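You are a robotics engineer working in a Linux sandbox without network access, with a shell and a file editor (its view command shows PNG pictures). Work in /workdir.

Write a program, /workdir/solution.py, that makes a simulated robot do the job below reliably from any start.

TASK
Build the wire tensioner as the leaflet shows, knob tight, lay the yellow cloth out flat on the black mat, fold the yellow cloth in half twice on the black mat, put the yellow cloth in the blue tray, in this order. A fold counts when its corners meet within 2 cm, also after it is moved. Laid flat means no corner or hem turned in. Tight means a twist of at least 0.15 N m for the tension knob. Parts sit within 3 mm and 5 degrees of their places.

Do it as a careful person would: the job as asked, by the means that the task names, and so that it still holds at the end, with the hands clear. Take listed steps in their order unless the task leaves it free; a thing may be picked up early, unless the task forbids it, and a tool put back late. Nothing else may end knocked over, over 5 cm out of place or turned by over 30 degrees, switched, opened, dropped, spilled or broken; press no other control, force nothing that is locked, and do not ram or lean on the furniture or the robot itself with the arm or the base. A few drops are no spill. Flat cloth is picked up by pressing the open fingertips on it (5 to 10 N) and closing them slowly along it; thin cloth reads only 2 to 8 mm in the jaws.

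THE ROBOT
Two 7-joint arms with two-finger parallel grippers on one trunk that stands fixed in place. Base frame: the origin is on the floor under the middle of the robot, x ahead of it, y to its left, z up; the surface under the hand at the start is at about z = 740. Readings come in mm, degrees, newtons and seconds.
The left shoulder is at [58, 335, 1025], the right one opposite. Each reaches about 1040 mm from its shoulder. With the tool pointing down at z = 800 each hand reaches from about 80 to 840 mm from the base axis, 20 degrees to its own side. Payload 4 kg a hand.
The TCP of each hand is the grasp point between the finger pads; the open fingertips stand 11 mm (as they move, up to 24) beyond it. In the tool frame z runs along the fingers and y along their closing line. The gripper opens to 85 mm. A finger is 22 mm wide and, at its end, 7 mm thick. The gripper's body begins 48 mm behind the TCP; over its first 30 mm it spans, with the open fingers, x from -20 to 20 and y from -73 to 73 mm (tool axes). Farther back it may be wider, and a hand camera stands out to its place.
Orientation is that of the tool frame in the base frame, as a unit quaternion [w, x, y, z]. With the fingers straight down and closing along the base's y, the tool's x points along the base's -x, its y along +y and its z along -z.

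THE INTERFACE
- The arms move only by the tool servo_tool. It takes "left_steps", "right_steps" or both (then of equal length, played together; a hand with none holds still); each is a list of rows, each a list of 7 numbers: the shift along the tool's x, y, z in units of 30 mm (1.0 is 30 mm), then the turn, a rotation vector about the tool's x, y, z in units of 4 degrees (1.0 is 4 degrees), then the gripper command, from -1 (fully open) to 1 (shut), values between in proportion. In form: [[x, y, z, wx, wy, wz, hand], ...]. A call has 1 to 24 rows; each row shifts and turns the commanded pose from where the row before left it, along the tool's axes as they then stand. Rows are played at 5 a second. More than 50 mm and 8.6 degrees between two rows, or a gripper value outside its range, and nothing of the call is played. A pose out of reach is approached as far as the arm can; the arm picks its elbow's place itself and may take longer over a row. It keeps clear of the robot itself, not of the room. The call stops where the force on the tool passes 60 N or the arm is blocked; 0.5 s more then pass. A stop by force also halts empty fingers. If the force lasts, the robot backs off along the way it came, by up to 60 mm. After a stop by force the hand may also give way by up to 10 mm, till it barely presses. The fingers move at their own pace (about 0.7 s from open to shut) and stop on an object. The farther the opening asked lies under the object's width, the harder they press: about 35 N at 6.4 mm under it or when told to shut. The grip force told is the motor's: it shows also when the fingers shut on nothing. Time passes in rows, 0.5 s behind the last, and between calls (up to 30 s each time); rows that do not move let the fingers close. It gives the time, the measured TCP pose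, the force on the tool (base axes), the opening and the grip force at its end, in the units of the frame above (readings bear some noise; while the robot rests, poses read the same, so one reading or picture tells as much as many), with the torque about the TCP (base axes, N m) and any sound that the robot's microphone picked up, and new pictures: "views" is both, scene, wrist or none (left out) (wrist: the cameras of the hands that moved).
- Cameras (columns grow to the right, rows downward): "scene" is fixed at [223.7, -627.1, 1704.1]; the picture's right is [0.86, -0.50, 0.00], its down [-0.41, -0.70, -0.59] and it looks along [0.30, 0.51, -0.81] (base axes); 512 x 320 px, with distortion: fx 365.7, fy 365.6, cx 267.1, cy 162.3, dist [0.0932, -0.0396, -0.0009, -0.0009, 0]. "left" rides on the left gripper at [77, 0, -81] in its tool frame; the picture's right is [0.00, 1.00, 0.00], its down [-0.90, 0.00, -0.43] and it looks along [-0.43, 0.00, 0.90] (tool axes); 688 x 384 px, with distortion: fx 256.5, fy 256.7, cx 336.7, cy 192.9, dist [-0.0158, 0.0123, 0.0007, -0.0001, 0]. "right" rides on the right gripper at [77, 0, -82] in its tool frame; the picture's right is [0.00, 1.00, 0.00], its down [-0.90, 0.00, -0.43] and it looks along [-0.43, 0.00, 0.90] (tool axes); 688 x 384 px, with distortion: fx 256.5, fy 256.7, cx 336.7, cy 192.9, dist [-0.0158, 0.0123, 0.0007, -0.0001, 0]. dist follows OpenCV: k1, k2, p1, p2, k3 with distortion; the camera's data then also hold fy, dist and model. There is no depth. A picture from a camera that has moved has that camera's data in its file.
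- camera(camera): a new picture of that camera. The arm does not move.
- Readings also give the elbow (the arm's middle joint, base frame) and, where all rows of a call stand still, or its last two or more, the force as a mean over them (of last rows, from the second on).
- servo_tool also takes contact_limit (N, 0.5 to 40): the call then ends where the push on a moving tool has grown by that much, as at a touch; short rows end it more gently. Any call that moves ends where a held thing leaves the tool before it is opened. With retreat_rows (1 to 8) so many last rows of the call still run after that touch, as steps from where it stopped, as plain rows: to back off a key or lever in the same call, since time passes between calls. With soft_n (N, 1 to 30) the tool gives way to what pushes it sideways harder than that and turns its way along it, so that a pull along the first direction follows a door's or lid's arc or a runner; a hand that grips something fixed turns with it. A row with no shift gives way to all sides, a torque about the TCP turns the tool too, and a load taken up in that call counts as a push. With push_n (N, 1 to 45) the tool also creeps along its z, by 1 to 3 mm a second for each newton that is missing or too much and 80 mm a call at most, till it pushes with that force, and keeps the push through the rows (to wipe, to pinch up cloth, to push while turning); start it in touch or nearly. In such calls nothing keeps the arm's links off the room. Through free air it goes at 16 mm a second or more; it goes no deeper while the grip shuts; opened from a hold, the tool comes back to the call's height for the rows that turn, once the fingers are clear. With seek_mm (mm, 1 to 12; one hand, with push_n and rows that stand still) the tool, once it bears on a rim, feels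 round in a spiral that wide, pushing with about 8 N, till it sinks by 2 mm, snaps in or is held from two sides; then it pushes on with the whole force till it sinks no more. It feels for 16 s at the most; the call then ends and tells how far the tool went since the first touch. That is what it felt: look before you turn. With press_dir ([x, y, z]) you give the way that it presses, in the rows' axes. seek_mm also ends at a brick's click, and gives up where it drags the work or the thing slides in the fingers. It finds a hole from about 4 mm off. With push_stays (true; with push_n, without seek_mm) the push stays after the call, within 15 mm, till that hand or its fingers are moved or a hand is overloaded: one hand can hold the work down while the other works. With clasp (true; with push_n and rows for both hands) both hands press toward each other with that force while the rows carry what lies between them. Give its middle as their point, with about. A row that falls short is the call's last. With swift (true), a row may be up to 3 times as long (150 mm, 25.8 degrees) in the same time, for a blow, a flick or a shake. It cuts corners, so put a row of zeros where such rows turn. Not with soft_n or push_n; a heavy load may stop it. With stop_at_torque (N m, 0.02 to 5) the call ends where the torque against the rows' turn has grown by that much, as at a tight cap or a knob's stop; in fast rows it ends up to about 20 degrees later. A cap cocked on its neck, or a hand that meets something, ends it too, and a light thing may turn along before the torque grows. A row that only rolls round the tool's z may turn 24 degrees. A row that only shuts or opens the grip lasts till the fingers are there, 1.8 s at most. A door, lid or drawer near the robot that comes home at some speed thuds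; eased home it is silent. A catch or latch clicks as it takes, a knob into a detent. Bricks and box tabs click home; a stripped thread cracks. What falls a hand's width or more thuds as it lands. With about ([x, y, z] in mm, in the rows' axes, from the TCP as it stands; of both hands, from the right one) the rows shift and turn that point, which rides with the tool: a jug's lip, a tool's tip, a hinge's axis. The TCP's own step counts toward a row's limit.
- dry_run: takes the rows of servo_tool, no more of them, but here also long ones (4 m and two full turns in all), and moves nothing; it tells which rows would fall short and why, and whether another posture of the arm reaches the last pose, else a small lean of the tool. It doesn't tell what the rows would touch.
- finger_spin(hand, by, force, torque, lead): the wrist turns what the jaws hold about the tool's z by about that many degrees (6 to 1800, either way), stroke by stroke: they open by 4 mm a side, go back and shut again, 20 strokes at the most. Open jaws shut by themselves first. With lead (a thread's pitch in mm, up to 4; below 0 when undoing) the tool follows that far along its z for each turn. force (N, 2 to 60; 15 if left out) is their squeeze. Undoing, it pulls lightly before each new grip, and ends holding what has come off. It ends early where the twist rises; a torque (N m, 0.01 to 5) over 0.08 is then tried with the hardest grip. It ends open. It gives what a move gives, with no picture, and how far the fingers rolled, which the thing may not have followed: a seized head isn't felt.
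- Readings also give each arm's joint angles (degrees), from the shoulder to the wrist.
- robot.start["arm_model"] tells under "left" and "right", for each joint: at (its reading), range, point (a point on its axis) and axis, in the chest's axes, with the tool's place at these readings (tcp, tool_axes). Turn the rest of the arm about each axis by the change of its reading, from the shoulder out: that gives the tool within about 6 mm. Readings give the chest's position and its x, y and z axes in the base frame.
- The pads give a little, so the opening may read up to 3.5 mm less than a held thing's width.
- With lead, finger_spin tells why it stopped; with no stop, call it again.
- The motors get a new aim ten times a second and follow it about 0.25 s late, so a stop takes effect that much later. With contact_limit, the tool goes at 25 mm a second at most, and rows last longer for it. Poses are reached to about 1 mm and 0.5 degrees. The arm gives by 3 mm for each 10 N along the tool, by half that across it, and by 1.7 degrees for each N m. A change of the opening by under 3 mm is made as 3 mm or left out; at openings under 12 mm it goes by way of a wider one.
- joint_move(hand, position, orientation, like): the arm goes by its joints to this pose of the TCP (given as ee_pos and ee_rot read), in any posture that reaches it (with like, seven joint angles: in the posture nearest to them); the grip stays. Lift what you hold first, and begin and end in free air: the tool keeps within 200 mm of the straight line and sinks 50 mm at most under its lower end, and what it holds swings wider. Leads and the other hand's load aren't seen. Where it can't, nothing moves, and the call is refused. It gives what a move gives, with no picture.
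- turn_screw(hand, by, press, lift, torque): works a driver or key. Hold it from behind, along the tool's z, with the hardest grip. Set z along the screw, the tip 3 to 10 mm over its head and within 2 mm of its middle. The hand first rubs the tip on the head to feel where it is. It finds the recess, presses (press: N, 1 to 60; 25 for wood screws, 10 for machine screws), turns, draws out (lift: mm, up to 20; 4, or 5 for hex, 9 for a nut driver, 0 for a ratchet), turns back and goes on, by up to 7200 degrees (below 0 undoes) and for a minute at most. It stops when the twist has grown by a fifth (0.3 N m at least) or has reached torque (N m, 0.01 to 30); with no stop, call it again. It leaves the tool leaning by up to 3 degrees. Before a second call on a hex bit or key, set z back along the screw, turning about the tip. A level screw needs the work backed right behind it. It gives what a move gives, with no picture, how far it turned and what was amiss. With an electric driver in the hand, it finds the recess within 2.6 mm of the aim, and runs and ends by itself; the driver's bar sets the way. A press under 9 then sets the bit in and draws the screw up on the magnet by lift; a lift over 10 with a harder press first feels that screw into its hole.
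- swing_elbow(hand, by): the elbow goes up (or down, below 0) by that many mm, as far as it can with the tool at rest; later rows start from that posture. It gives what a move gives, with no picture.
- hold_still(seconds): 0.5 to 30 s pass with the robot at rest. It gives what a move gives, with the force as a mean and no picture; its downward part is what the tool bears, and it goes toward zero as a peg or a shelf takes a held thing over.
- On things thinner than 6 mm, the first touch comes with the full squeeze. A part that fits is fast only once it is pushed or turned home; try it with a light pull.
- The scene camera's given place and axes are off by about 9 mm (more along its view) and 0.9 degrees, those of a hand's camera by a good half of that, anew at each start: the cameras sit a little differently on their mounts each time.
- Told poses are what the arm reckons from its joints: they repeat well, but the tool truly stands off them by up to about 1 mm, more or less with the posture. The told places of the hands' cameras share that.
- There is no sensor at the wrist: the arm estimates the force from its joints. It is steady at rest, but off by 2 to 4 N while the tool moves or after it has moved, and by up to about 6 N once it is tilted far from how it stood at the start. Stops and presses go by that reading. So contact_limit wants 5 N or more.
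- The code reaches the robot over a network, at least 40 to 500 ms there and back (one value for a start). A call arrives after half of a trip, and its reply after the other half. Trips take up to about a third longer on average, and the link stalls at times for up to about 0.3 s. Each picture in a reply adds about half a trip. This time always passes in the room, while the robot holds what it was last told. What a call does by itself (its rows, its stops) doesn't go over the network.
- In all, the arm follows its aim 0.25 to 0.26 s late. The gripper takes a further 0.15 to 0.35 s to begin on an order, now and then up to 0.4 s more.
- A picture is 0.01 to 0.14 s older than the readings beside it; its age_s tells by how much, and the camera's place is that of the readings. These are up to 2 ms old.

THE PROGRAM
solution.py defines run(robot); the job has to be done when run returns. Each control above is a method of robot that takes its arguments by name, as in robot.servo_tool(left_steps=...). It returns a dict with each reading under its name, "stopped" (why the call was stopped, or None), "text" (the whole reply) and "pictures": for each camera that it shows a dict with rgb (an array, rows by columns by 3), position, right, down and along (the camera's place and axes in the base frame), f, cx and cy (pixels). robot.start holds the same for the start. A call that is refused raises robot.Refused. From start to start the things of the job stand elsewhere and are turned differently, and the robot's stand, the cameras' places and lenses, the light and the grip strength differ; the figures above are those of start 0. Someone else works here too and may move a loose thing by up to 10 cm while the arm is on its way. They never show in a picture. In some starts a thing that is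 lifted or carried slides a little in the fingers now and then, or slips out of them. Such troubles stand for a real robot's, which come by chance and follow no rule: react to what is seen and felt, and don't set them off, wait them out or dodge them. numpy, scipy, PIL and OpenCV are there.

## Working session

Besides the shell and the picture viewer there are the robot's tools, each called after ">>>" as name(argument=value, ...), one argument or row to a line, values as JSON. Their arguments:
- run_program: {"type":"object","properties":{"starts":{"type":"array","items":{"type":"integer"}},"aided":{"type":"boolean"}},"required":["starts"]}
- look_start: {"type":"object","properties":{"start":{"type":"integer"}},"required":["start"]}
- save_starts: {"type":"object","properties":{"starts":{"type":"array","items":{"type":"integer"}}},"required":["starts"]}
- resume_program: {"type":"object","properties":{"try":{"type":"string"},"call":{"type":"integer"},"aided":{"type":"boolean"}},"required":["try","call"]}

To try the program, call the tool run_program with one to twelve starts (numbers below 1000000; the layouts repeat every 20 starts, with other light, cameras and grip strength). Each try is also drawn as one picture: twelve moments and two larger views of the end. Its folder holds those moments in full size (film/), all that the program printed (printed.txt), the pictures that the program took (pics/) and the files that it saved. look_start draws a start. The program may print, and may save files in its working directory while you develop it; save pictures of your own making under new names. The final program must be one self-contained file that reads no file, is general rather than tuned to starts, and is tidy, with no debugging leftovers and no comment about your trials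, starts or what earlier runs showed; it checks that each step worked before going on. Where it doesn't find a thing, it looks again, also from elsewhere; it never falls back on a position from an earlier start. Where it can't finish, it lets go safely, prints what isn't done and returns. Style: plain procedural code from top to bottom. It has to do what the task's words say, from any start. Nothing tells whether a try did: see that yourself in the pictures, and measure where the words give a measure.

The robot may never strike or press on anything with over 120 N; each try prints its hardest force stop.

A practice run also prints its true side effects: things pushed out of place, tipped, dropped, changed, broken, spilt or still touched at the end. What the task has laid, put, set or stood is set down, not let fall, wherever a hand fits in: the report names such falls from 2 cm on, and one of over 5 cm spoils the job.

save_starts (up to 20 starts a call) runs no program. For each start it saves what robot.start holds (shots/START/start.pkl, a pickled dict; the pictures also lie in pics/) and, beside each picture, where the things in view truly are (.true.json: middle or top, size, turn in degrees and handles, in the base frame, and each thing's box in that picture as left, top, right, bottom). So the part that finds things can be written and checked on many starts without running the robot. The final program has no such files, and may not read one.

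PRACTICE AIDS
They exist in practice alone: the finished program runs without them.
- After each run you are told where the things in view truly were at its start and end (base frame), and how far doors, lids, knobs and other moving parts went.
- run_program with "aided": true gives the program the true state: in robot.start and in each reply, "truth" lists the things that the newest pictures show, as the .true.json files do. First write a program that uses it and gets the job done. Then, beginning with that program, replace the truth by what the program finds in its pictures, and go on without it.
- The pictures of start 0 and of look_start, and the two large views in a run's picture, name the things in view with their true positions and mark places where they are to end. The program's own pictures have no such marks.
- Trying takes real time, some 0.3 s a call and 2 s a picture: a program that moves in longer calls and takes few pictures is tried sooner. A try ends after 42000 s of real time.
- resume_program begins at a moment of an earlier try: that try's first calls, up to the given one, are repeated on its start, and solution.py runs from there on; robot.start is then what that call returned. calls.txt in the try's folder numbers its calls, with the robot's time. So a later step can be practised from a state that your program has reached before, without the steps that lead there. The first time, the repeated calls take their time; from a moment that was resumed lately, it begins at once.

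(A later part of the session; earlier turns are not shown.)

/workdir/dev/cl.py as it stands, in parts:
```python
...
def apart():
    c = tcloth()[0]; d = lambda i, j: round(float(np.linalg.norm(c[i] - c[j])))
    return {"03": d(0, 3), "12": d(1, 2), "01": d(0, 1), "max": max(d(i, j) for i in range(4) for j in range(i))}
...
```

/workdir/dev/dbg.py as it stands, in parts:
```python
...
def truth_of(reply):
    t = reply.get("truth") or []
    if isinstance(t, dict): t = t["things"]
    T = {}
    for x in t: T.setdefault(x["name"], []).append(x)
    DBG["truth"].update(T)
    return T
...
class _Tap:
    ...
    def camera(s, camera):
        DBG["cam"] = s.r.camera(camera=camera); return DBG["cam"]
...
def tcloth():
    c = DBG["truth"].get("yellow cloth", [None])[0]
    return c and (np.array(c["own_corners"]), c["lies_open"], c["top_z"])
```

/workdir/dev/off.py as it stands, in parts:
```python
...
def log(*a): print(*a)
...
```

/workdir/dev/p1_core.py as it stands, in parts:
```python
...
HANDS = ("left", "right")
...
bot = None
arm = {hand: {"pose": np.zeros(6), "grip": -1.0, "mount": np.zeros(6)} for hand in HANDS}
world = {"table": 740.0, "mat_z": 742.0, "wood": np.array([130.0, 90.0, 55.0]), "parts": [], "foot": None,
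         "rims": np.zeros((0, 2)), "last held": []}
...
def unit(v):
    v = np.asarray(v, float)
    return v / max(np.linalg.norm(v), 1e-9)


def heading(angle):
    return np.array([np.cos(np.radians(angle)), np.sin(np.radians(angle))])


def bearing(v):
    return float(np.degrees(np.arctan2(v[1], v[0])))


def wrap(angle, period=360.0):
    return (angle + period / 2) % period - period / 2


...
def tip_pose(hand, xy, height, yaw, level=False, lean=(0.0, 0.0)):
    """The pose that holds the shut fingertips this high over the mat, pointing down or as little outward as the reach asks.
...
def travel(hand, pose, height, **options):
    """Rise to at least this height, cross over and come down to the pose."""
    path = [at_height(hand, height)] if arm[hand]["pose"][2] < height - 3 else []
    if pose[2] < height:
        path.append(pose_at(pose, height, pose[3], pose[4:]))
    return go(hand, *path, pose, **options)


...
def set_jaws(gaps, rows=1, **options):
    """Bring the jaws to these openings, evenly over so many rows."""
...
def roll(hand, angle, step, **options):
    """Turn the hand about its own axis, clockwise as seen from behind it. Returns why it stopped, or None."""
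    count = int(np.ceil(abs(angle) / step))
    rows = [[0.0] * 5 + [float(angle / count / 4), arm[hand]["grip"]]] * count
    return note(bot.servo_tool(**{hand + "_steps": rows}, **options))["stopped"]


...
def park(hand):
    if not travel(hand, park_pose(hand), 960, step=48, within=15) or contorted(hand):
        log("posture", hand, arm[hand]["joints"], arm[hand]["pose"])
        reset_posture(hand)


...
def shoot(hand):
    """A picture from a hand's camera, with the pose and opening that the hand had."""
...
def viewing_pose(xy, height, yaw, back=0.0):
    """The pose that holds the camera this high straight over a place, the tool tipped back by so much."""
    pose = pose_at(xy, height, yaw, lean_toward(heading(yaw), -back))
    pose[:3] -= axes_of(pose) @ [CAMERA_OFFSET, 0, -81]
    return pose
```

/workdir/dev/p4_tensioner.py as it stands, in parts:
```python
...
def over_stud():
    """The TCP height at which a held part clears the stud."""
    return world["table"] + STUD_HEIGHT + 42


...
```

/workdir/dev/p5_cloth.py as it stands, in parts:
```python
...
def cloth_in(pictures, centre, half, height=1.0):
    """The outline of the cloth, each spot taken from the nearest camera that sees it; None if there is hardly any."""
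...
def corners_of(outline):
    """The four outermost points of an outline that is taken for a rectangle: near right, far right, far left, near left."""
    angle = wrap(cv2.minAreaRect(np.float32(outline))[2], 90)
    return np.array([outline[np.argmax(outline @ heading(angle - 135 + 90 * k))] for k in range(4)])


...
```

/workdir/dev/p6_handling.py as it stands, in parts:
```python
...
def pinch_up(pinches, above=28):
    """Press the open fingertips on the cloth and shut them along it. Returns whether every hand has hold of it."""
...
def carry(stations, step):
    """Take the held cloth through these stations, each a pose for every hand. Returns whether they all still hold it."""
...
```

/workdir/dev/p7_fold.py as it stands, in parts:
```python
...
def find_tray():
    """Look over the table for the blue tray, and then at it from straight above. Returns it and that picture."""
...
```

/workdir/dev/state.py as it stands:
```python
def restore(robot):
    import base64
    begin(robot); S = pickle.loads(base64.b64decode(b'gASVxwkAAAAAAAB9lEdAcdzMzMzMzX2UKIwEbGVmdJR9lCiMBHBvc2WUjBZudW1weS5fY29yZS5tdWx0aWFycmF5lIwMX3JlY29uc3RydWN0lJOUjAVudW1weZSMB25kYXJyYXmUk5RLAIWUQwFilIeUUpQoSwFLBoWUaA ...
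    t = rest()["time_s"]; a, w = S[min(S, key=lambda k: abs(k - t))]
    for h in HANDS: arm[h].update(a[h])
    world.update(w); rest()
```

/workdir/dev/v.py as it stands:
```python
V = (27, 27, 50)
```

```bash
cd /workdir/dev && cat p6_handling.py
```

```text
# ---------------------------------------------------------------- handling the cloth

PINCH_GAP, PINCH_INSET, PINCH_FORCE = 48.0, 12, 9.0


def pinch_from(place, direction, share=1.0, gap=PINCH_GAP):
    """A pinch with one fingertip at this place and the other a gap away; share is how much of the way the first one sweeps."""
    return {"at": place + gap / 2 * unit(direction), "line": bearing(direction), "gap": gap, "share": share}


def pinch_along_hem(stretch, inward):
    """A pinch that gathers the corner at the start of a stretch of outline along its hem."""
    along = unit(stretch[PINCH_INSET + 48] - stretch[PINCH_INSET])
    return pinch_from(stretch[PINCH_INSET] + 9 * unit(inward - along * (inward @ along)), along)


def pinch_across_tip(outline, index, gap=PINCH_GAP):
    """A pinch that takes a point of the outline from both sides."""
    before, after = outline.take([index - 35, index + 35], 0, mode="wrap")
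    across = unit(after - before)
    inward = heading(bearing(across) + 90)
    middle = (before + after) / 2
    middle = middle + max(20 - (middle - outline[index]) @ inward, 0) * inward
    return pinch_from(middle - gap / 2 * across, across, 0.5, gap)


def room_at(xy, yaw, gap):
    """The least distance from a hand that works on the mat here to the things that stand round it."""
    low, tall = foot_obstacles()
    return room_for_hand(xy, yaw, gap, low + [(world["rims"], 8)], tall + [(world["leaflet"], -35)])


def fit_hand(hand, pinch, turn, goal):
    """The pinch with a yaw at which this hand can make it and then bring it, turned by so much, to the goal; or None."""
    options = []
    for yaw in np.arange(-540, 540, 180) + (pinch["line"] + 90) % 180:
        strain = max(abs(yaw - middle_yaw(hand, pinch["at"])), abs(yaw + turn - middle_yaw(hand, goal)))
        room = room_at(pinch["at"], yaw, pinch["gap"])
        if strain < 163 and room > 4 and reaches(hand, tip_pose(hand, pinch["at"], 0, yaw, level=True)):
            room = min(room, *(room_at(goal + (x, 0), yaw + turn, pinch["gap"]) for x in (-40, 0, 40)))
            options.append((strain + 4 * max(25 - room, 0), yaw))
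    return dict(pinch, yaw=min(options)[1]) if options else None


def sweep_jaws(pinches, opening, force):
    """Shut or open the jaws slowly with the fingertips pressed on the cloth, each finger going its share of the way."""
    steps = {}
    for hand, pinch in pinches.items():
        shares = np.concatenate([np.zeros(3), np.linspace(0, 1, 12), [1]])
        gaps = (pinch["gap"] + 6) * shares if opening else pinch["gap"] * (1 - shares)
        drift = (pinch["share"] - 0.5) * np.sign(heading(pinch["line"]) @ heading(pinch["yaw"] + 90))
        steps[hand + "_steps"] = [[0.0, float(drift * (before - gap) / 30), 0.0, 0.0, 0.0, 0.0, grip_for(gap)]
                                  for before, gap in zip(gaps, gaps[1:])]
        arm[hand]["grip"] = grip_for(gaps[-1])
    if note(bot.servo_tool(**steps, push_n=force))["stopped"]:
        set_jaws({hand: pinch["gap"] * opening for hand, pinch in pinches.items()}, 5)


def gripping(hands):
    return all(0.6 < arm[hand]["gap"] < 30 for hand in hands)


def hover(pinches, height):
    for hand, pinch in pinches.items():
        arm[hand]["grip"] = grip_for(pinch["gap"])
    poses = {hand: tip_pose(hand, pinch["at"], height, pinch["yaw"], level=True) for hand, pinch in pinches.items()}
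    return cross_over(poses, over_stud(), step=48)


def pinch_up(pinches, above=28):
    """Press the open fingertips on the cloth and shut them along it. Returns whether every hand has hold of it."""
    if not hover(pinches, above):
        log("hover missed", [(arm[h]["pose"], pinches[h]) for h in pinches])
        return False
    follow({hand: [tip_pose(hand, pinch["at"], 1, pinch["yaw"], level=True)] for hand, pinch in pinches.items()}, 5, contact_limit=8)
    sweep_jaws(pinches, False, PINCH_FORCE)
    log("pinched", [(h, arm[h]["gap"], arm[h]["pose"].round()) for h in pinches])
    return gripping(pinches)


def carry(stations, step):
    """Take the held cloth through these stations, each a pose for every hand. Returns whether they all still hold it."""
    hands = list(stations[0])
    for _ in range(4):
        if not follow({hand: [poses[hand] for poses in stations] for hand in hands}, step) or not gripping(hands):
            break
        stations = stations[np.argmin([miss(hands[0], poses[hands[0]]) for poses in stations]):]
    if max(miss(h, stations[-1][h]) for h in hands) > 12: log("short", [(stations[-1][h].round(), arm[h]["pose"].round(), arm[h]["joints"].round()) for h in hands], DBG["reply"]["text"].split("time_s")[0][:200])
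    return gripping(hands)


def let_go():
    """Set down on the mat whatever the hands still hold, and open them."""
    holders = [hand for hand in HANDS if gripping([hand])]
    if len(holders) == 1 and arm[holders[0]]["pose"][2] > world["mat_z"] + 50:
        hand = holders[0]
        other = HANDS[hand == "left"]
        park(other)
        drape(hand, arm[hand]["pose"][3], arm[hand]["pose"][2] - world["mat_z"])
    elif holders:
        follow({hand: [tip_pose(hand, arm[hand]["pose"], 8, arm[hand]["pose"][3])] for hand in holders}, 20, contact_limit=8)
    set_jaws({hand: 60 for hand in HANDS})


# ---------------------------------------------------------------- laying the cloth out flat

def drape_line(hand):
    """Where this hand ends when it drapes the cloth across the mat, and the direction in which it goes."""
    middle = world["mat"]["middle"]
    return np.array([min(middle[0] + 150, 700), middle[1] + 10 + 130 * SIDE[hand]]), heading(38 * SIDE[hand])


def drape(hand, yaw, length):
    """Let the cloth hang from one hand and trail it out over the mat, so that its lowest corner ends up showing."""
    end, way = drape_line(hand)
    run = min(length + 110, 500)
    here = arm[hand]["pose"]
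    lifted = [tip_pose(hand, here, 150, here[3]), tip_pose(hand, (here[:2] + end - run * way) / 2, length, (here[3] + yaw) / 2)]
    lifted = [pose for pose in lifted if pose[2] > here[2]]
    stations = [(run, length), (run - 45, length - 25), (45, 45), (0, 6)]
    carry([{hand: pose} for pose in lifted + [tip_pose(hand, end - back * way, height, yaw) for back, height in stations]], 35)
    world["last held"] = [end]
    set_jaws({hand: 50})


def heap_in(picture, centre, half):
    """The outline of the heap of cloth in this picture, or None."""
    outline = cloth_in([picture], centre, half, 20)
    return outline if outline is not None and area_of(outline) > 6000 else None


def note_rims(picture):
    """Add the pale or blue things that stand beside the mat to those that the fingers keep off."""
    rgb, valid, origin = top_view(picture, world["mat"]["middle"] + (120, 220), 320, world["table"] + 35, 3.0)
    points = origin + 3.0 * np.argwhere(valid & (rgb[..., 2] > 0.75 * rgb[..., 0] + 10))
    on_table = on_level(picture, project(picture, with_z(points, world["table"] + 35)), world["table"])
    world["rims"] = np.vstack([world["rims"], points[within_rectangle(on_table, world["mat"]) < -8]])


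def find_heap():
    """Look over the table for the cloth. Returns the hand on its side, and its outline."""
    for hand, y in (("left", 340), ("left", 120), ("left", 540), ("right", -150), ("right", -400)):
        xy = np.array([min(world["mat"]["middle"][0], 540), world["mat"]["middle"][1] + y])
        arm[hand]["grip"] = -1.0
        park(HANDS[hand == "left"])
        travel(hand, viewing_pose(xy, world["table"] + 440, 90 * SIDE[hand], 10), over_stud(), step=48, within=15)
        picture = shoot(hand)
        note_rims(picture)
        heap = heap_in(picture, xy + (80, 0), 400)
        if heap is not None:
            return hand, heap
    raise Trouble("the yellow cloth was not found")


def corner_pinch(hand, heap, inset):
    """Look from straight above at the heap's near corner on the mat's side. Returns a pinch on it, or None."""
    which = 0 if hand == "left" else 3
    for _ in range(4):
        corner = corners_of(heap)[which]
        yaw = wrist_yaws(hand, corner, bearing(heap.mean(0) - corner) + 90 * SIDE[hand], 360.0) or [180 * SIDE[hand]]
        travel(hand, viewing_pose(corner, world["table"] + 270, yaw[0], 15), over_stud(), step=48, within=15)
        heap = heap_in(shoot(hand), corner, 300)
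        if heap is None:
            return None
        corners = corners_of(heap)
        if distance(corners[which], corner) < 20:
            inward = unit(corners[which - 2] - corners[which])
            pinch = pinch_from(corners[which] + inset * inward, inward, gap=38)
            return dict(pinch, yaw=yaw[0] + wrap(pinch["line"] + 90 - yaw[0], 180))
    return None


def fetch_cloth():
    """Pinch the heap by a corner and tow it out over the mat, so that the hems beside that corner come to lie straight."""
    for attempt in range(8):
        hand, heap = find_heap()
        pinch = corner_pinch(hand, heap, 20 + 7 * attempt)
        if pinch is None:
            continue
        if pinch_up({hand: pinch}, 60):
            start = pinch["at"]
            end = np.array([min(world["mat"]["middle"][0] + 20, 560), world["mat"]["middle"][1] - 150 * SIDE[hand]])
            turn = wrap(bearing(start - end) - pinch["line"])
            stations = ((0, 60), (0.12, 130), (0.55, 130), (0.9, 40), (1, 6))
            if carry([{hand: tip_pose(hand, start + share * (end - start), height, pinch["yaw"] + min(2 * share, 1) * turn)}
                      for share, height in stations], 25):
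                set_jaws({hand: 50})
                return
        let_go()
    raise Trouble("the yellow cloth could not be picked up")


def cloth_middle(depth, width, way):
    """Where the middle of a cloth this deep and wide should lie: on the mat, with room ahead of the hem that is held."""
    mat = world["mat"]
    play = np.maximum((mat["sides"] - (depth, width)) / 2 - 16, 0)
    wanted = (min(mat["middle"][0] + way * (150 - depth / 2), 560), max(mat["middle"][1] + 15, 30))
    return np.clip(wanted, mat["middle"] - play, mat["middle"] + play)


def plan_spread(pinches, inward, depth, ridges=False):
    """Share two pinches out between the hands, so that the cloth, which lies inward of them, can be laid along x; or None.

    With ridges, the pinches gather the cloth along the direction in which it is laid."""
    for first, second in sorted((pinches, pinches[::-1]), key=lambda pair: -pair[0]["at"][1]):
        turn = wrap(90 - bearing(first["at"] - second["at"]))
        way = -np.sign(heading(bearing(inward) + turn)[0])
        middle = cloth_middle(depth, LONG_SIDE + SHORT_SIDE - depth, way) if depth >= SHORT_SIDE else cloth_middle(360, 400, 0)
        fitted = {hand: fit_hand(hand, pinch, turn, middle + (way * (depth / 2 - 30), 150 * SIDE[hand]))
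                  for hand, pinch in zip(HANDS, (first, second))}
        if abs(turn) < 115 and all(fitted.values()):
            return {"pinches": fitted, "turn": turn, "way": way, "middle": middle, "depth": depth, "ridges": ridges}
    return None


def pair_poses(middle, half, turn, height, yaws, level=False, lean=(0.0, 0.0)):
    """Poses for both hands, half this far to either side of a middle; unturned, the left one lies toward +y."""
    return {hand: tip_pose(hand, middle + half * heading(turn + 90 * SIDE[hand]), height, yaws[hand] + turn, level, lean) for hand in HANDS}


def held_pair():
    """The middle between both hands' fingertips, half their distance, how far the pair is turned, and their yaws if it were not."""
    left, right = [(arm[hand]["pose"][:3] + tip_reach(0) * axes_of(arm[hand]["pose"])[:, 2])[:2] for hand in HANDS]
    turn = wrap(bearing(left - right) - 90)
    return (left + right) / 2, distance(left, right) / 2, turn, {hand: arm[hand]["pose"][3] - turn for hand in HANDS}


def lift_pair(goal, goal_turn, height, taut):
    """Raise the cloth between both hands and bring it, hanging free, over the goal. Returns whether they still hold it.

    If it slips from one hand before it has left the mat, the other lays it back."""
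    middle, half, turn, yaws = held_pair()
    via = (middle + world["mat"]["middle"]) / 2 if distance(middle, goal) > 150 else middle
    count, lying = int(abs(goal_turn - turn) // 25) + 1, pair_poses(middle, half, turn, 6, yaws)
    half += taut
    stations = [pair_poses((middle + via) / 2, half, turn, 0.45 * height, yaws), pair_poses(via, half, turn, height, yaws)]
    for share in np.arange(1, count + 1) / count:
        stations.append(pair_poses(via + share * (goal - via), half, turn + share * (goal_turn - turn), height, yaws))
    if carry(stations, 35):
        return True
    if arm["left"]["pose"][2] < world["mat_z"] + 0.85 * height:
        follow({hand: [lying[hand]] for hand in HANDS}, 25)
    return False


def draw_taut(height, longest):
    """Draw the hands apart, at most this far, till the cloth pulls. Returns half the distance at which it is just taut."""
    middle, half, turn, yaws = held_pair()
    if 2 * half < longest:
        follow({hand: [pose] for hand, pose in pair_poses(middle, longest / 2, turn, height, yaws).items()}, 4, contact_limit=5)
    log("taut", round(half), round(held_pair()[1]), round(longest / 2), [(arm[h]["force"][1], arm[h]["gap"]) for h in HANDS])
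    return max(held_pair()[1] - 8, half)


def spread(job):
    """Lift the cloth by two pinches, touch it down on a shallow slope and trail it out over the mat.

    Returns whether it was held by the ends of a diagonal."""
    pinches, depth, ridges, forward = job["pinches"], job["depth"], job["ridges"], np.array([job["way"], 0.0])
    limit = 175 if job["way"] > 0 else world["mat"]["middle"][0] + 222
    start = job["middle"] - min(job["way"] * (job["middle"][0] - limit), depth / 2 + 110) * forward
    hanging = depth - PINCH_GAP - 7 if ridges else min(depth + 31, LONG_SIDE - 9)
    taut = np.clip((LONG_SIDE + SHORT_SIDE - depth - 14 - distance(*(pinch["at"] for pinch in pinches.values()))) / 2, 0, 20)
    if not (pinch_up(pinches) and lift_pair(start, 0, hanging + 16, taut if ridges else 0)):
        let_go()
        return False
    _, half, _, yaws = held_pair()
    if ridges:
        yaws = {hand: yaw + wrap(90 - yaw, 180) for hand, yaw in yaws.items()}
    else:
        beyond = sum(PINCH_INSET + PINCH_GAP if pinch["share"] == 1 else 22 for pinch in pinches.values())
        half = draw_taut(hanging + 16, np.hypot(LONG_SIDE, SHORT_SIDE) - beyond - 30)
        depth = 240 if 2 * half + beyond > 385 else LONG_SIDE if 2 * half + beyond < 318 else SHORT_SIDE
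        hanging = depth - 9
        log("span", round(2 * half + beyond), job["depth"], depth)
    end = job["middle"] + (hanging - depth / 2) * forward
    while half > 80 and min(room_at(end - back * forward + (0, SIDE[hand] * half), yaws[hand], PINCH_GAP)
                            for hand in HANDS for back in (0, 50)) < 6:
        half -= 10

    def poses(stations):
        return [pair_poses(end - back * forward, half, 0, height, yaws, height < 50, lean_toward(forward, lean))
                for back, height, lean in stations]

    run = distance(start, end)
    trailing = poses([(run, hanging + 16, 0), (0.9 * hanging + 0.1 * run, hanging - 14, 0), (55, 45, 0), (0, 28, 0)])
    landing = poses([(0, 24, 25), (4, 7, 25), (7, 5, 12), (7, 4, 0)] if ridges else [(-4, 3, 0)])
    if not (carry(trailing, 25) and carry(landing, 8)):
        let_go()
        return False
    sweep_jaws(pinches, True, 3)
    world["last held"] = [end + (depth - hanging) * forward + (0, SIDE[hand] * half) for hand in HANDS]
    return depth < SHORT_SIDE


def press_and_draw(spots, shifts):
    """Press each hand's shut fingers on a spot of the cloth and draw it along the mat."""
    pinches = {hand: fit_hand(hand, {"at": spots[hand], "line": bearing(shifts[hand]), "gap": 0}, 0, spots[hand] + shifts[hand])
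               for hand in HANDS}
    if all(pinches.values()) and hover(pinches, 28):
        follow({hand: [tip_pose(hand, spots[hand], 1, pinches[hand]["yaw"], level=True)] for hand in HANDS}, 5, contact_limit=8)
        paths = {hand: [arm[hand]["pose"]] * 3 + [arm[hand]["pose"] + np.pad(shifts[hand], (0, 4))] for hand in HANDS}
        follow(paths, 4, push_n=6)
    else: log("hover missed in draw", pinches)


def pull_hem(outline, far):
    """Press the shut fingers on both corners of the far or the near hem and draw the slack out of the cloth."""
    corners = corners_of(outline)
    ends = corners[[2, 1]] if far else corners[[3, 0]]
    across = unit(ends[0] - ends[1])
    outward = heading(bearing(across) + (-90 if far else 90))
    lacking = np.maximum(np.tile(full_sides(outline), 2) - sides_of(outline) - 4, 0)
    room = world["mat"]["sides"][0] / 2 - ((ends - world["mat"]["middle"]) @ outward).max()
    overhang = max(8 - within_rectangle(corners[[3, 0]] if far else corners[[2, 1]], world["mat"]).min(), 0)
    pull = np.clip(lacking[::2].max() + 25 + overhang, 8, max(room - 10, 8)) * outward
    widen = min(lacking[1 if far else 3] / 2 + 2, 15) * across
    spots = {hand: end - 11 * outward - 14 * SIDE[hand] * across for hand, end in zip(HANDS, ends)}
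    press_and_draw(spots, {hand: pull + SIDE[hand] * widen for hand in HANDS})


def just_held(tip):
    return any(distance(tip["at"], place) < 75 for place in world["last held"])


def hem_spread(outline, tips):
    """The spread by the stretch of outline that looks most like a whole hem, or None."""
    jobs = []
    wide_open = area_of(outline) > 0.7 * LONG_SIDE * SHORT_SIDE
    for first in tips:
        for last in tips:
            stretch = stretch_of(outline, first, last)
            chord = distance(first["at"], last["at"])
            if not (170 < chord < LONG_SIDE + 15 and len(stretch) < min(1.6 * chord, LONG_SIDE + 40)):
                continue
            inward = inward_of(stretch)
            length = min((LONG_SIDE, SHORT_SIDE), key=lambda side: abs(side - len(stretch) + 3))
            bulge = -((stretch - stretch[0]) @ inward).min()
            score = 1 / (1 + ((length - len(stretch)) / 50) ** 2 + (bulge / 25) ** 2)
            ridges = wide_open and chord > length - 45 and all(65 < tip["angle"] < 115 and tip["blunt"] < 10 for tip in (first, last))
            pinches = []
            for tip, way in ((first, 1), (last, -1)):
                score *= np.sqrt(tip["score"]) * (0.65 if just_held(tip) else 1.0)
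                hem, side = (outline.take(tip["index"] + sense * np.arange(70), 0, mode="wrap") for sense in (way, -way))
                if ridges:
                    pinches.append(pinch_along_hem(side, hem[-1] - hem[0]))
                elif distance(hem[60], side[60]) < 62:
                    pinches.append(pinch_across_tip(outline, tip["index"]))
                else:
                    pinches.append(pinch_along_hem(hem, inward))
            job = plan_spread(pinches, inward, LONG_SIDE + SHORT_SIDE - length, ridges)
            if job:
                jobs.append(dict(job, score=score * (1 - abs(job["turn"]) / 1000)))
    return max(jobs, key=lambda job: job["score"], default=None)


def diagonal_spread(outline):
    """The spread by the two ends of the cloth if it lies stretched out from corner to corner, or None."""
    apart = np.linalg.norm(outline[::3, None] - outline[None, ::3], axis=-1)
    ends = 3 * np.array(np.unravel_index(apart.argmax(), apart.shape))
    if apart.max() < 365:
        return None
    across = heading(bearing(outline[ends[0]] - outline[ends[1]]) + 90)
    pinches = [pinch_across_tip(outline, end) for end in ends]
    return plan_spread(pinches, across * -np.sign(across[0]), 240) or plan_spread(pinches, across * np.sign(across[0]), 240)


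def drape_by_tip(outline, tips, skip):
    """Drape the cloth from one of its tips, the most corner-like but for so many. Returns whether a hand could get at one."""
    tips = [tip for tip in tips if not just_held(tip)] or tips
    tips = sorted(tips, key=lambda tip: -tip["score"])
    for tip in tips[skip % len(tips):] + tips if tips else []:
        for hand in HANDS:
            end, way = drape_line(hand)
            turn = wrap(bearing(-way) - bearing(tip["inward"]))
            pinch = fit_hand(hand, pinch_across_tip(outline, tip["index"]), turn, end)
            if pinch:
                park(HANDS[hand == "left"])
                if pinch_up({hand: pinch}):
                    drape(hand, pinch["yaw"] + turn, 440)
                else:
                    let_go()
                return True
    return False


def lay_flat():
    """Work the cloth open on the mat till it lies flat. Returns its outline.

    Draped from a corner it shows the opposite one; spread by both it is a triangle; spread by a hem it opens."""
    best_share, stalls, drapes, triangle, pulls = 0.0, 0, 0, False, []
    for _ in range(ROUNDS):
        outline = look_at_mat()
        tlog("VIEW")
        if outline is None or np.mean(within_rectangle(outline, world["mat"]) > -25) < 0.5:
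            fetch_cloth()
            continue
        share = area_of(outline) / LONG_SIDE / SHORT_SIDE
        if share > 0.8: log("true", *flatness())
        if share > 0.8 and lies_flat(outline) and on_mat(outline):
            return outline
        if share > 0.8 and pulls and corners_show(outline, 9):
            log("pull", pulls)
            pull_hem(outline, pulls.pop())
            continue
        stalls = 0 if share > best_share + 0.02 else stalls + 1
        best_share = max(best_share, share)
        tips = tips_of(outline)
        hem = hem_spread(outline, tips)
        diagonal = None if triangle or share > 0.6 else diagonal_spread(outline)
        least = 0.03 if triangle or share > 0.6 else 0.6 if diagonal else 0.4
        job = hem if hem and hem["score"] > least else diagonal
        log("choice", round(share, 2), stalls, hem and round(hem["score"], 2), bool(diagonal), job and (job is hem, round(job["turn"]), job["way"], job["depth"], job["ridges"]))
        if job and stalls < (8 if share > 0.8 else 3):
            triangle, pulls = spread(job), [job["way"] < 0, job["way"] > 0]
            continue
        if not drape_by_tip(outline, tips, drapes // 3):
            fetch_cloth()
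        best_share, stalls, drapes, triangle, pulls = 0.0, 0, drapes + 1, False, []
    raise Trouble("the cloth does not lie flat")
```

```bash
cd /workdir/dev && cat p5_cloth.py; cat cl.py; cat dbg.py; cat c25.py; cat c22.py; cat go.sh mk.sh
```

```text
# ---------------------------------------------------------------- seeing the cloth

LONG_SIDE, SHORT_SIDE = 340.0, 300.0


def yellow_in(picture, centre, half, z):
    """Where a top view shows the cloth's colour, where it is valid, and the place of each of its pixels."""
    rgb, valid, origin = top_view(picture, centre, half, z)
    places = origin + np.moveaxis(np.indices(valid.shape), 0, -1)
    red, green, blue = np.moveaxis(blur(rgb, 0.7) + 4, -1, 0)
    wood = world["wood"] + 4
    yellower = green - blue * wood[1] / wood[2]
    yellow = (yellower > 0.08 * green) & (ndimage.maximum_filter(yellower, 5) > 0.2 * green) & (green - blue > 15)
    warm = (red - blue > 0.25 * red) & (red - blue > 15) & (within_rectangle(places, world["mat"]) > 5)
    past_blur = red - blue > 0.35 * ndimage.maximum_filter(red - blue, 5)
    return (yellow | warm) & past_blur & (red > green) & valid, valid, places


def cloth_in(pictures, centre, half, height=1.0):
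    """The outline of the cloth, each spot taken from the nearest camera that sees it; None if there is hardly any."""
    yellow, nearest = False, np.inf
    for picture in pictures:
        seen, valid, places = yellow_in(picture, centre, half, world["mat_z"] + height)
        away = np.where(valid, np.linalg.norm(places - picture["position"][:2], axis=-1), np.inf)
        yellow, nearest = np.where(away < nearest, seen, yellow), np.minimum(away, nearest)
    patch = largest(closed(opened(yellow, 1), 3))
    return outline_of(patch, places[0, 0]) if patch.sum() > 2500 else None


def area_of(outline):
    return cv2.contourArea(np.float32(outline))


def outline_of(patch, origin):
    """Points a millimetre apart round a patch, anticlockwise."""
    points = max(cv2.findContours(np.uint8(patch), cv2.RETR_EXTERNAL, cv2.CHAIN_APPROX_NONE)[0], key=len)[:, 0, ::-1]
    points = ndimage.gaussian_filter1d(points + origin, 1.5, axis=0, mode="wrap")
    if cv2.contourArea(np.float32(points), oriented=True) < 0:
        points = points[::-1]
    points = np.vstack([points, points[:1]])
    run = np.append(0, np.cumsum(np.linalg.norm(np.diff(points, axis=0), axis=1)))
    return np.column_stack([np.interp(np.arange(0, run[-1], 1.0), run, points[:, k]) for k in (0, 1)])


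def tips_of(outline):
    """The outline's pointed places, each with how much it looks like a corner of the cloth lying flat (0 to 1)."""
    ahead, behind = np.roll(outline, -22, 0) - outline, np.roll(outline, 22, 0) - outline
    angles = np.degrees(np.angle((behind @ [1, 1j]) / (ahead @ [1, 1j]))) % 360
    tips = []
    for index in np.flatnonzero((angles < 130) & (angles == ndimage.minimum_filter1d(angles, 45, mode="wrap"))):
        sides, middles, crooked = [], [], 0.0
        for way in (1, -1):
            points = outline.take(index + way * np.arange(5, 45), 0, mode="wrap")
            _, spread, axes = np.linalg.svd(points - points.mean(0), full_matrices=False)
            sides.append(axes[0] * np.sign(axes[0] @ (points[-1] - points[0])))
            middles.append(points.mean(0))
            crooked += spread[1] / np.sqrt(len(points))
        angle = (bearing(sides[1]) - bearing(sides[0])) % 360
        run = np.linalg.lstsq(np.column_stack([sides[0], -sides[1]]), middles[1] - middles[0], rcond=None)[0]
        blunt = np.linalg.norm(outline - middles[0] - run[0] * sides[0], axis=1).min()
        doubt = (max(angle - 95, 0) / 15) ** 2 + (max(80 - angle, 0) / 50) ** 2 + (max(blunt - 2, 0) / 8) ** 2 + (crooked / 3) ** 2
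        tips.append({"at": outline[index], "index": index, "angle": angle, "blunt": blunt, "score": 1 / (1 + doubt),
                     "inward": unit(unit(ahead[index]) + unit(behind[index]))})
    return tips


def stretch_of(outline, first, last):
    """The outline from one tip on to another."""
    return outline.take(first["index"] + np.arange((last["index"] - first["index"]) % len(outline) + 1), 0, mode="wrap")


def inward_of(stretch):
    """The direction from a stretch of outline into the cloth."""
    return heading(bearing(stretch[-1] - stretch[0]) + 90)


def corners_of(outline):
    """The four outermost points of an outline that is taken for a rectangle: near right, far right, far left, near left."""
    angle = wrap(cv2.minAreaRect(np.float32(outline))[2], 90)
    return np.array([outline[np.argmax(outline @ heading(angle - 135 + 90 * k))] for k in range(4)])


def sides_of(outline):
    """The distances between those corners: right, far, left and near side."""
    corners = corners_of(outline)
    return np.linalg.norm(np.roll(corners, -1, 0) - corners, axis=1)


def full_sides(outline):
    """The cloth's own depth and width as it lies."""
    sides = sides_of(outline)
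    return np.array((LONG_SIDE, SHORT_SIDE) if sides[0] + sides[2] > sides[1] + sides[3] else (SHORT_SIDE, LONG_SIDE))


def corners_show(outline, blunt):
    """Whether all four corners are square and no blunter than this."""
    tips = [tip for tip in tips_of(outline) if 65 < tip["angle"] < 112 and tip["blunt"] < blunt]
    return all(any(distance(tip["at"], corner) < 8 for tip in tips) for corner in corners_of(outline))


def deepest_dent(outline):
    """How far the outline draws in from the lines between its corners."""
    frame = np.float32(corners_of(outline))
    return max(cv2.pointPolygonTest(frame, (float(x), float(y)), True) for x, y in outline[::3])


def lies_flat(outline):
    """Whether the outline is that of the whole cloth, with every corner and every hem out."""
    lacking = np.tile(full_sides(outline), 2) - sides_of(outline)
    log("flat?", lacking, corners_show(outline, 6), round(deepest_dent(outline), 1), round(area_of(outline) / LONG_SIDE / SHORT_SIDE, 3), [round(t["blunt"], 1) for t in tips_of(outline)])
    return (corners_show(outline, 7) and lacking.max() < 12 and deepest_dent(outline) < 13
            and area_of(outline) > 0.955 * LONG_SIDE * SHORT_SIDE)


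def on_mat(outline):
    return within_rectangle(outline, world["mat"]).min() > -2


def look_at_mat():
    """Look down on the mat with both hands. Returns the cloth's outline, or None."""
    poses = {}
    for hand in HANDS:
        arm[hand]["grip"] = -1.0
        xy = (min(world["mat"]["middle"][0], 560), world["mat"]["middle"][1] + 10 + 100 * SIDE[hand])
        poses[hand] = viewing_pose(xy, world["table"] + 380, 90 * SIDE[hand], 10)
    if not cross_over(poses, over_stud(), step=48, within=15) or any(map(contorted, HANDS)):
        for hand in HANDS:
            park(hand)
        cross_over(poses, over_stud(), step=48, within=15)
    return cloth_in([shoot(hand) for hand in HANDS], world["mat"]["middle"], 330)
def variant(robot):
    return int(abs(robot.start["left_ee_pos"][0] * 10 + robot.start["right_ee_pos"][1] * 10))
def tlog(tag):
    c = tcloth()
    if c: log(tag, c[0].round().astype(int).tolist(), c[1], c[2], [round(arm[h]["gap"], 1) for h in HANDS])
def peek(tag, cam="scene"):
    r = bot.camera(camera=cam); truth_of(r); DBG["n"] += 1
    cv2.imwrite("s%03d_%s_%s.png" % (DBG["n"], cam[0], tag), r["pictures"][cam]["rgb"][..., ::-1]); tlog(tag)
def apart():
    c = tcloth()[0]; d = lambda i, j: round(float(np.linalg.norm(c[i] - c[j])))
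    return {"03": d(0, 3), "12": d(1, 2), "01": d(0, 1), "max": max(d(i, j) for i in range(4) for j in range(i))}
ROUNDS, FOLD_INSET, FORCE, CARRY = 14, 12, True, 0
def tsee(tag, cam="right"):
    truth_of(bot.camera(camera=cam)); tlog(tag)
def flatness():
    c, share, top = tcloth(); s = np.linalg.norm(np.roll(c, -1, 0) - c, axis=1)
    return "open %.2f top %.0f short" % (share, top - 742), (np.array([300, 340, 300, 340]) - s).round().astype(int).tolist()
def both(tag):
    for hand in HANDS: shoot(hand, tag)
def tshear():
    c = tcloth()[0][:, :2]; q = c - c.mean(0); c = c[[int(np.argmax(q @ k)) for k in ((-1, -1), (1, -1), (1, 1), (-1, 1))]]
    return shear_of(np.roll(c, int(distance(c[0], c[1]) > distance(c[1], c[2])), 0))
def closeups(hand, corner, out, tag):
    arm[hand]["grip"] = -1.0
    for off, h, back, turn in ((10, 185, 25, 0), (95, 170, 50, 0)):
        yaw = wrist_yaws(hand, corner, out + turn, 360.0)
        if not yaw: log("no yaw"); continue
        travel(hand, viewing_pose(corner + off * heading(out + turn), world["table"] + h + 40, yaw[0], back), over_stud(), step=48, within=15); shoot(hand, tag)


# ---------------------------------------------------------------- dev only
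import pickle, time
np.set_printoptions(precision=1, suppress=True, linewidth=200)
DBG = {"n": 0, "truth": {}, "t0": time.time(), "time": 0}
_note = note
def note(reply):
    DBG["time"] = reply.get("time_s", DBG["time"]); DBG["reply"] = reply
    odd = [k + ":" + str(v) for k, v in reply.items() if "sound" in k or "hear" in k]
    if reply.get("stopped") and "torque grew" not in reply["stopped"] and "force on the tool changed" not in reply["stopped"]: odd.append(reply["stopped"])
    if odd: log("!!", *odd)
    return _note(reply)
def truth_of(reply):
    t = reply.get("truth") or []
    if isinstance(t, dict): t = t["things"]
    T = {}
    for x in t: T.setdefault(x["name"], []).append(x)
    DBG["truth"].update(T)
    return T
_shoot = shoot
class _Tap:
    def __init__(s, r): s.r = r; s.Refused = r.Refused; s.start = r.start
    def __getattr__(s, k): return getattr(s.r, k)
    def camera(s, camera):
        DBG["cam"] = s.r.camera(camera=camera); return DBG["cam"]
def begin(robot):
    global bot
    bot = _Tap(robot); note(robot.start)
    if "left" in robot.start.get("pictures", {}) and "right" in robot.start["pictures"]: note_cameras(robot.start)
def shoot(hand, tag=""):
    picture = _shoot(hand); reply = DBG["cam"]
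    import inspect
    DBG["n"] += 1
    name = "s%03d_%s_%s" % (DBG["n"], hand[0], tag or inspect.stack()[1].function)
    T = truth_of(reply)
    meta = {k: v for k, v in picture.items() if k != "rgb"}
    pickle.dump({"pic": meta, "truth": T, "arm": arm, "world": world, "time": DBG["time"]}, open(name + ".pkl", "wb"))
    cv2.imwrite(name + ".png", picture["rgb"][..., ::-1])
    return picture
def log(*a):
    with open("log.txt", "a") as f: print("[%.0f|%.0f|s%d]" % (DBG["time"], time.time() - DBG["t0"], DBG["n"]), *a, file=f)
def tcloth():
    c = DBG["truth"].get("yellow cloth", [None])[0]
    return c and (np.array(c["own_corners"]), c["lies_open"], c["top_z"])
def layers(tag, cam="right"):
    if cam: truth_of(bot.camera(camera=cam))
    c = tcloth()[0][ORDER]
    log(tag, c[0].round().astype(int).tolist(), (c[1:] - c[0]).round().astype(int).tolist(), "max", apart()["max"], "open", tcloth()[1], "top", tcloth()[2], "gap", arm["left"]["gap"])
def take_stack(c, depth=30):
    inward = unit(c[2] - c[0]); line = bearing(inward) + 90
    pinch = {"at": c[0] + depth * inward, "line": line, "gap": 82, "share": 0.5, "yaw": 140 + wrap(bearing(inward) - 140, 180)}
    pinch_up({"left": pinch}); return pinch, inward
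def run(robot):
    global ORDER
    restore(robot); ORDER = [1, 0, 3, 2]; log("V", V)
    outline = cloth_in([shoot(h) for h in HANDS], world["mat"]["middle"], 330); layers("start")
    park("right"); tray, _ = find_tray()
    pinch, inward = take_stack(np.roll(corners_of(outline), -1, 0)); spot, yaw = pinch["at"], pinch["yaw"]
    arm["right"]["grip"] = -1.0
    travel("right", viewing_pose((430, -130), 1050, -90, 50), over_stud(), step=48, within=15)
    way = heading(45 + tray["yaw"]); end = tray["middle"] + 75 * way; last = yaw + wrap(bearing(-way) - bearing(inward))
    if V == "hang":
        for on, h in ((15, 50), (70, 150), (130, 235)):
            carry([{"left": tip_pose("left", spot + on * inward, h, yaw)}], 15); shoot("right", "lift"); layers("lift%d" % h, None)
        carry([{"left": tip_pose("left", spot + 130 * inward + (0, 60), 240, last)}], 15); shoot("right", "lift")
        travel("right", viewing_pose((430, 60), 1050, -90, 50), over_stud(), step=48, within=15)
        for back, h in ((170, 240), (150, 180), (70, 95), (20, 35), (0, 4)):
            carry([{"left": tip_pose("left", end - back * way, h, last)}], 15); shoot("right", "lay"); layers("lay%d" % h, None)
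    set_jaws({"left": 45}, 6); layers("open", "left")
    find_tray(); layers("end", None)
def rel():
    c = tcloth()[0]; order = np.argsort(c[:, 2]); return (c[order] - c[order[0]]).round().astype(int).tolist()
def stack(outline, tag):
    c = corners_of(outline); park("left"); closeups("right", c[1], bearing(c[1] - c[3]) - 25, tag)
def cloth_job():
    outline = lay_flat(); log("FLAT"); outline = square_up(outline); log("FLAT", lies_flat(outline))
    if not first_fold(outline): return log("FAIL fold1")
    outline = look_at_mat(); tlog("FOLD1"); ok = is_folded(outline, (150, 340), (9, 16)); log("CHECK1", ok)
    if area_of(outline) > 0.62 * 340 * 300: return
    if not second_fold(outline): return log("FAIL fold2")
    outline = look_at_mat(); tlog("FOLD2"); ok = is_folded(outline, (150, 163), (14, 12)); log("CHECK2", ok, apart()["max"])
    stack(outline, "stack")
    c = corners_of(outline); mid = world["mat"]["middle"]; end = np.array([c[:, 0].mean(), mid[1] + 110])
    travel("right", viewing_pose(c[:2].mean(0) + (0, -90), world["table"] + 300, -90, 55), over_stud(), step=48, within=15)
    if not move_packet(outline, end, heading(90), ((250, 152, 0), (165, 122, 12), (65, 45, 25), (30, 18, 25), (0, 7, 25))): return log("FAIL relay")
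    outline = look_at_mat(); tlog("RELAID"); ok = is_folded(outline, (150, 163), (14, 12)); log("CHECK3", ok, apart()["max"])
    stack(outline, "stack")
    if not put_in_tray(outline): return log("FAIL tray")
    find_tray(); tlog("TRAY"); log("END", apart()["max"])
def run(robot):
    global ROUNDS, FACE_DEPTH, LAND, CREASE_DEPTH
    v = variant(robot)
    ROUNDS, (FACE_DEPTH, LAND), CREASE_DEPTH = 12, ((28, -12), (19, -12), (22, -30))[v % 3], (22, 30)[v // 3 % 2]
    begin(robot); log("DONE variant", FACE_DEPTH, LAND, CREASE_DEPTH); survey(); search_table(False); park("right")
    try:
        fetch_cloth(); cloth_job()
    except Trouble as e: log("TROUBLE", e)
    let_go(); park("left"); park("right")
#!/bin/bash
# go.sh cN.py 'python line'
cd /workdir/dev; echo "$2" > v.py; ./mk.sh cl.py state.py $1 v.py
#!/bin/bash
cd /workdir/dev; cat p[0-9]*.py dbg.py "$@" > ../solution.py; python3 -m py_compile ../solution.py; date
```

```bash
cd /workdir; ls dev; ls | head -30
```

```text
c1.py
c10.py
c11.py
c12.py
c13.py
c14.py
c15.py
c16.py
c17.py
c18.py
c19.py
c2.py
c20.py
c21.py
c22.py
c23.py
c24.py
c25.py
c26.py
c27.py
c3.py
c4.py
c5.py
c6.py
c7.py
c8.py
c9.py
cl.py
cu.py
cz.py
dbg.py
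e1.py
e2.py
e3.py
e4.py
e5.py
e6.py
e7.py
e8.py
e9.py
ed.py
er.py
first.py
full.py
go.sh
last.sh
lg.sh
lib0.py
mk.sh
mont.py
off.py
old
p1_core.py
p2_survey.py
p3_parts.py
p4_tensioner.py
p5_cloth.py
p6_handling.py
p7_fold.py
pk.py
rep.py
sh.py
sm.py
st.py
state.py
stk.py
t_cloth.py
t_parts.py
v.py
vw.py
vw2.py
zc.py
zs.py
__pycache__
dev
pics
runs
shots
solution.py
start0
tmp
```

```bash
cd /workdir/dev && cat > c28.py <<'EOF'
def layers(tag, cam="right"):
    if cam: truth_of(bot.camera(camera=cam))
    c = tcloth()[0][ORDER]
    log(tag, c[0].round().astype(int).tolist(), (c[1:] - c[0]).round().astype(int).tolist(), "max", apart()["max"], "open", tcloth()[1], "top", tcloth()[2], "gap", arm["left"]["gap"])
def take_stack(c, depth=30):
    inward = unit(c[2] - c[0]); line = bearing(inward) + 90
    pinch = {"at": c[0] + depth * inward, "line": line, "gap": 82, "share": 0.5, "yaw": 140 + wrap(bearing(inward) - 140, 180)}
    pinch_up({"left": pinch}); return pinch, inward
def run(robot):
    global ORDER
    restore(robot); ORDER = [1, 0, 3, 2]; log("V", V)
    outline = cloth_in([shoot(h) for h in HANDS], world["mat"]["middle"], 330); layers("start")
    park("right"); tray, _ = find_tray()
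    arm["right"]["grip"] = -1.0
    travel("right", viewing_pose((430, -170), 1050, -90, 50), over_stud(), step=48, within=15)
    pinch, inward = take_stack(np.roll(corners_of(outline), -3, 0), V); spot, yaw = pinch["at"], pinch["yaw"]
    shoot("right", "pinch"); layers("pinch", None)
    way = heading(135 + tray["yaw"]); end = tray["middle"] + 75 * way; last = yaw + wrap(bearing(-way) - bearing(inward))
    for on, h in ((15, 50), (70, 150), (130, 235)):
        carry([{"left": tip_pose("left", spot + on * inward, h, yaw)}], 15); shoot("right", "lift"); layers("lift%d" % h, None)
    carry([{"left": tip_pose("left", spot + 130 * inward + (0, 60), 240, last)}], 15); shoot("right", "lift")
    travel("right", viewing_pose((430, 60), 1050, -90, 50), over_stud(), step=48, within=15)
    for back, h in ((170, 240), (150, 180), (70, 95), (20, 35), (0, 4)):
        carry([{"left": tip_pose("left", end - back * way, h, last)}], 15); shoot("right", "lay"); layers("lay%d" % h, None)
    set_jaws({"left": 45}, 6); layers("open", "left")
    find_tray(); layers("end", None)
EOF
./go.sh c28.py 'V = 30'; cat lg.sh; cat full.py
```

```text
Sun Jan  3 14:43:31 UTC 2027
#!/bin/bash
sed 's/np.float64//g; s/np.True_/T/g; s/array//g; s/\(\.[0-9][0-9]\)[0-9]*/\1/g; s/the force on the tool changed.*got/TOUCH/; s/  */ /g' /workdir/runs/$1/log.txt | cut -c1-${2:-400}
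# full.py RUN cols scale names...: whole pictures
exec(open('/workdir/dev/off.py').read())
ims=[]; sc=float(sys.argv[3])
for run in sys.argv[1].split(','):
  for f in sorted(glob.glob(f'/workdir/runs/{run}/s[0-9]*.png')):
    if any(o in os.path.basename(f) for o in sys.argv[4:]):
        im=cv2.resize(cv2.imread(f),None,fx=sc,fy=sc,interpolation=cv2.INTER_CUBIC if sc>1 else cv2.INTER_AREA); cv2.putText(im,run[:3]+run[9:]+' '+os.path.basename(f)[:-4],(3,14),0,0.5,(0,255,255),1); ims.append(im)
mont(ims,'/workdir/tmp/m.png',int(sys.argv[2]))
```

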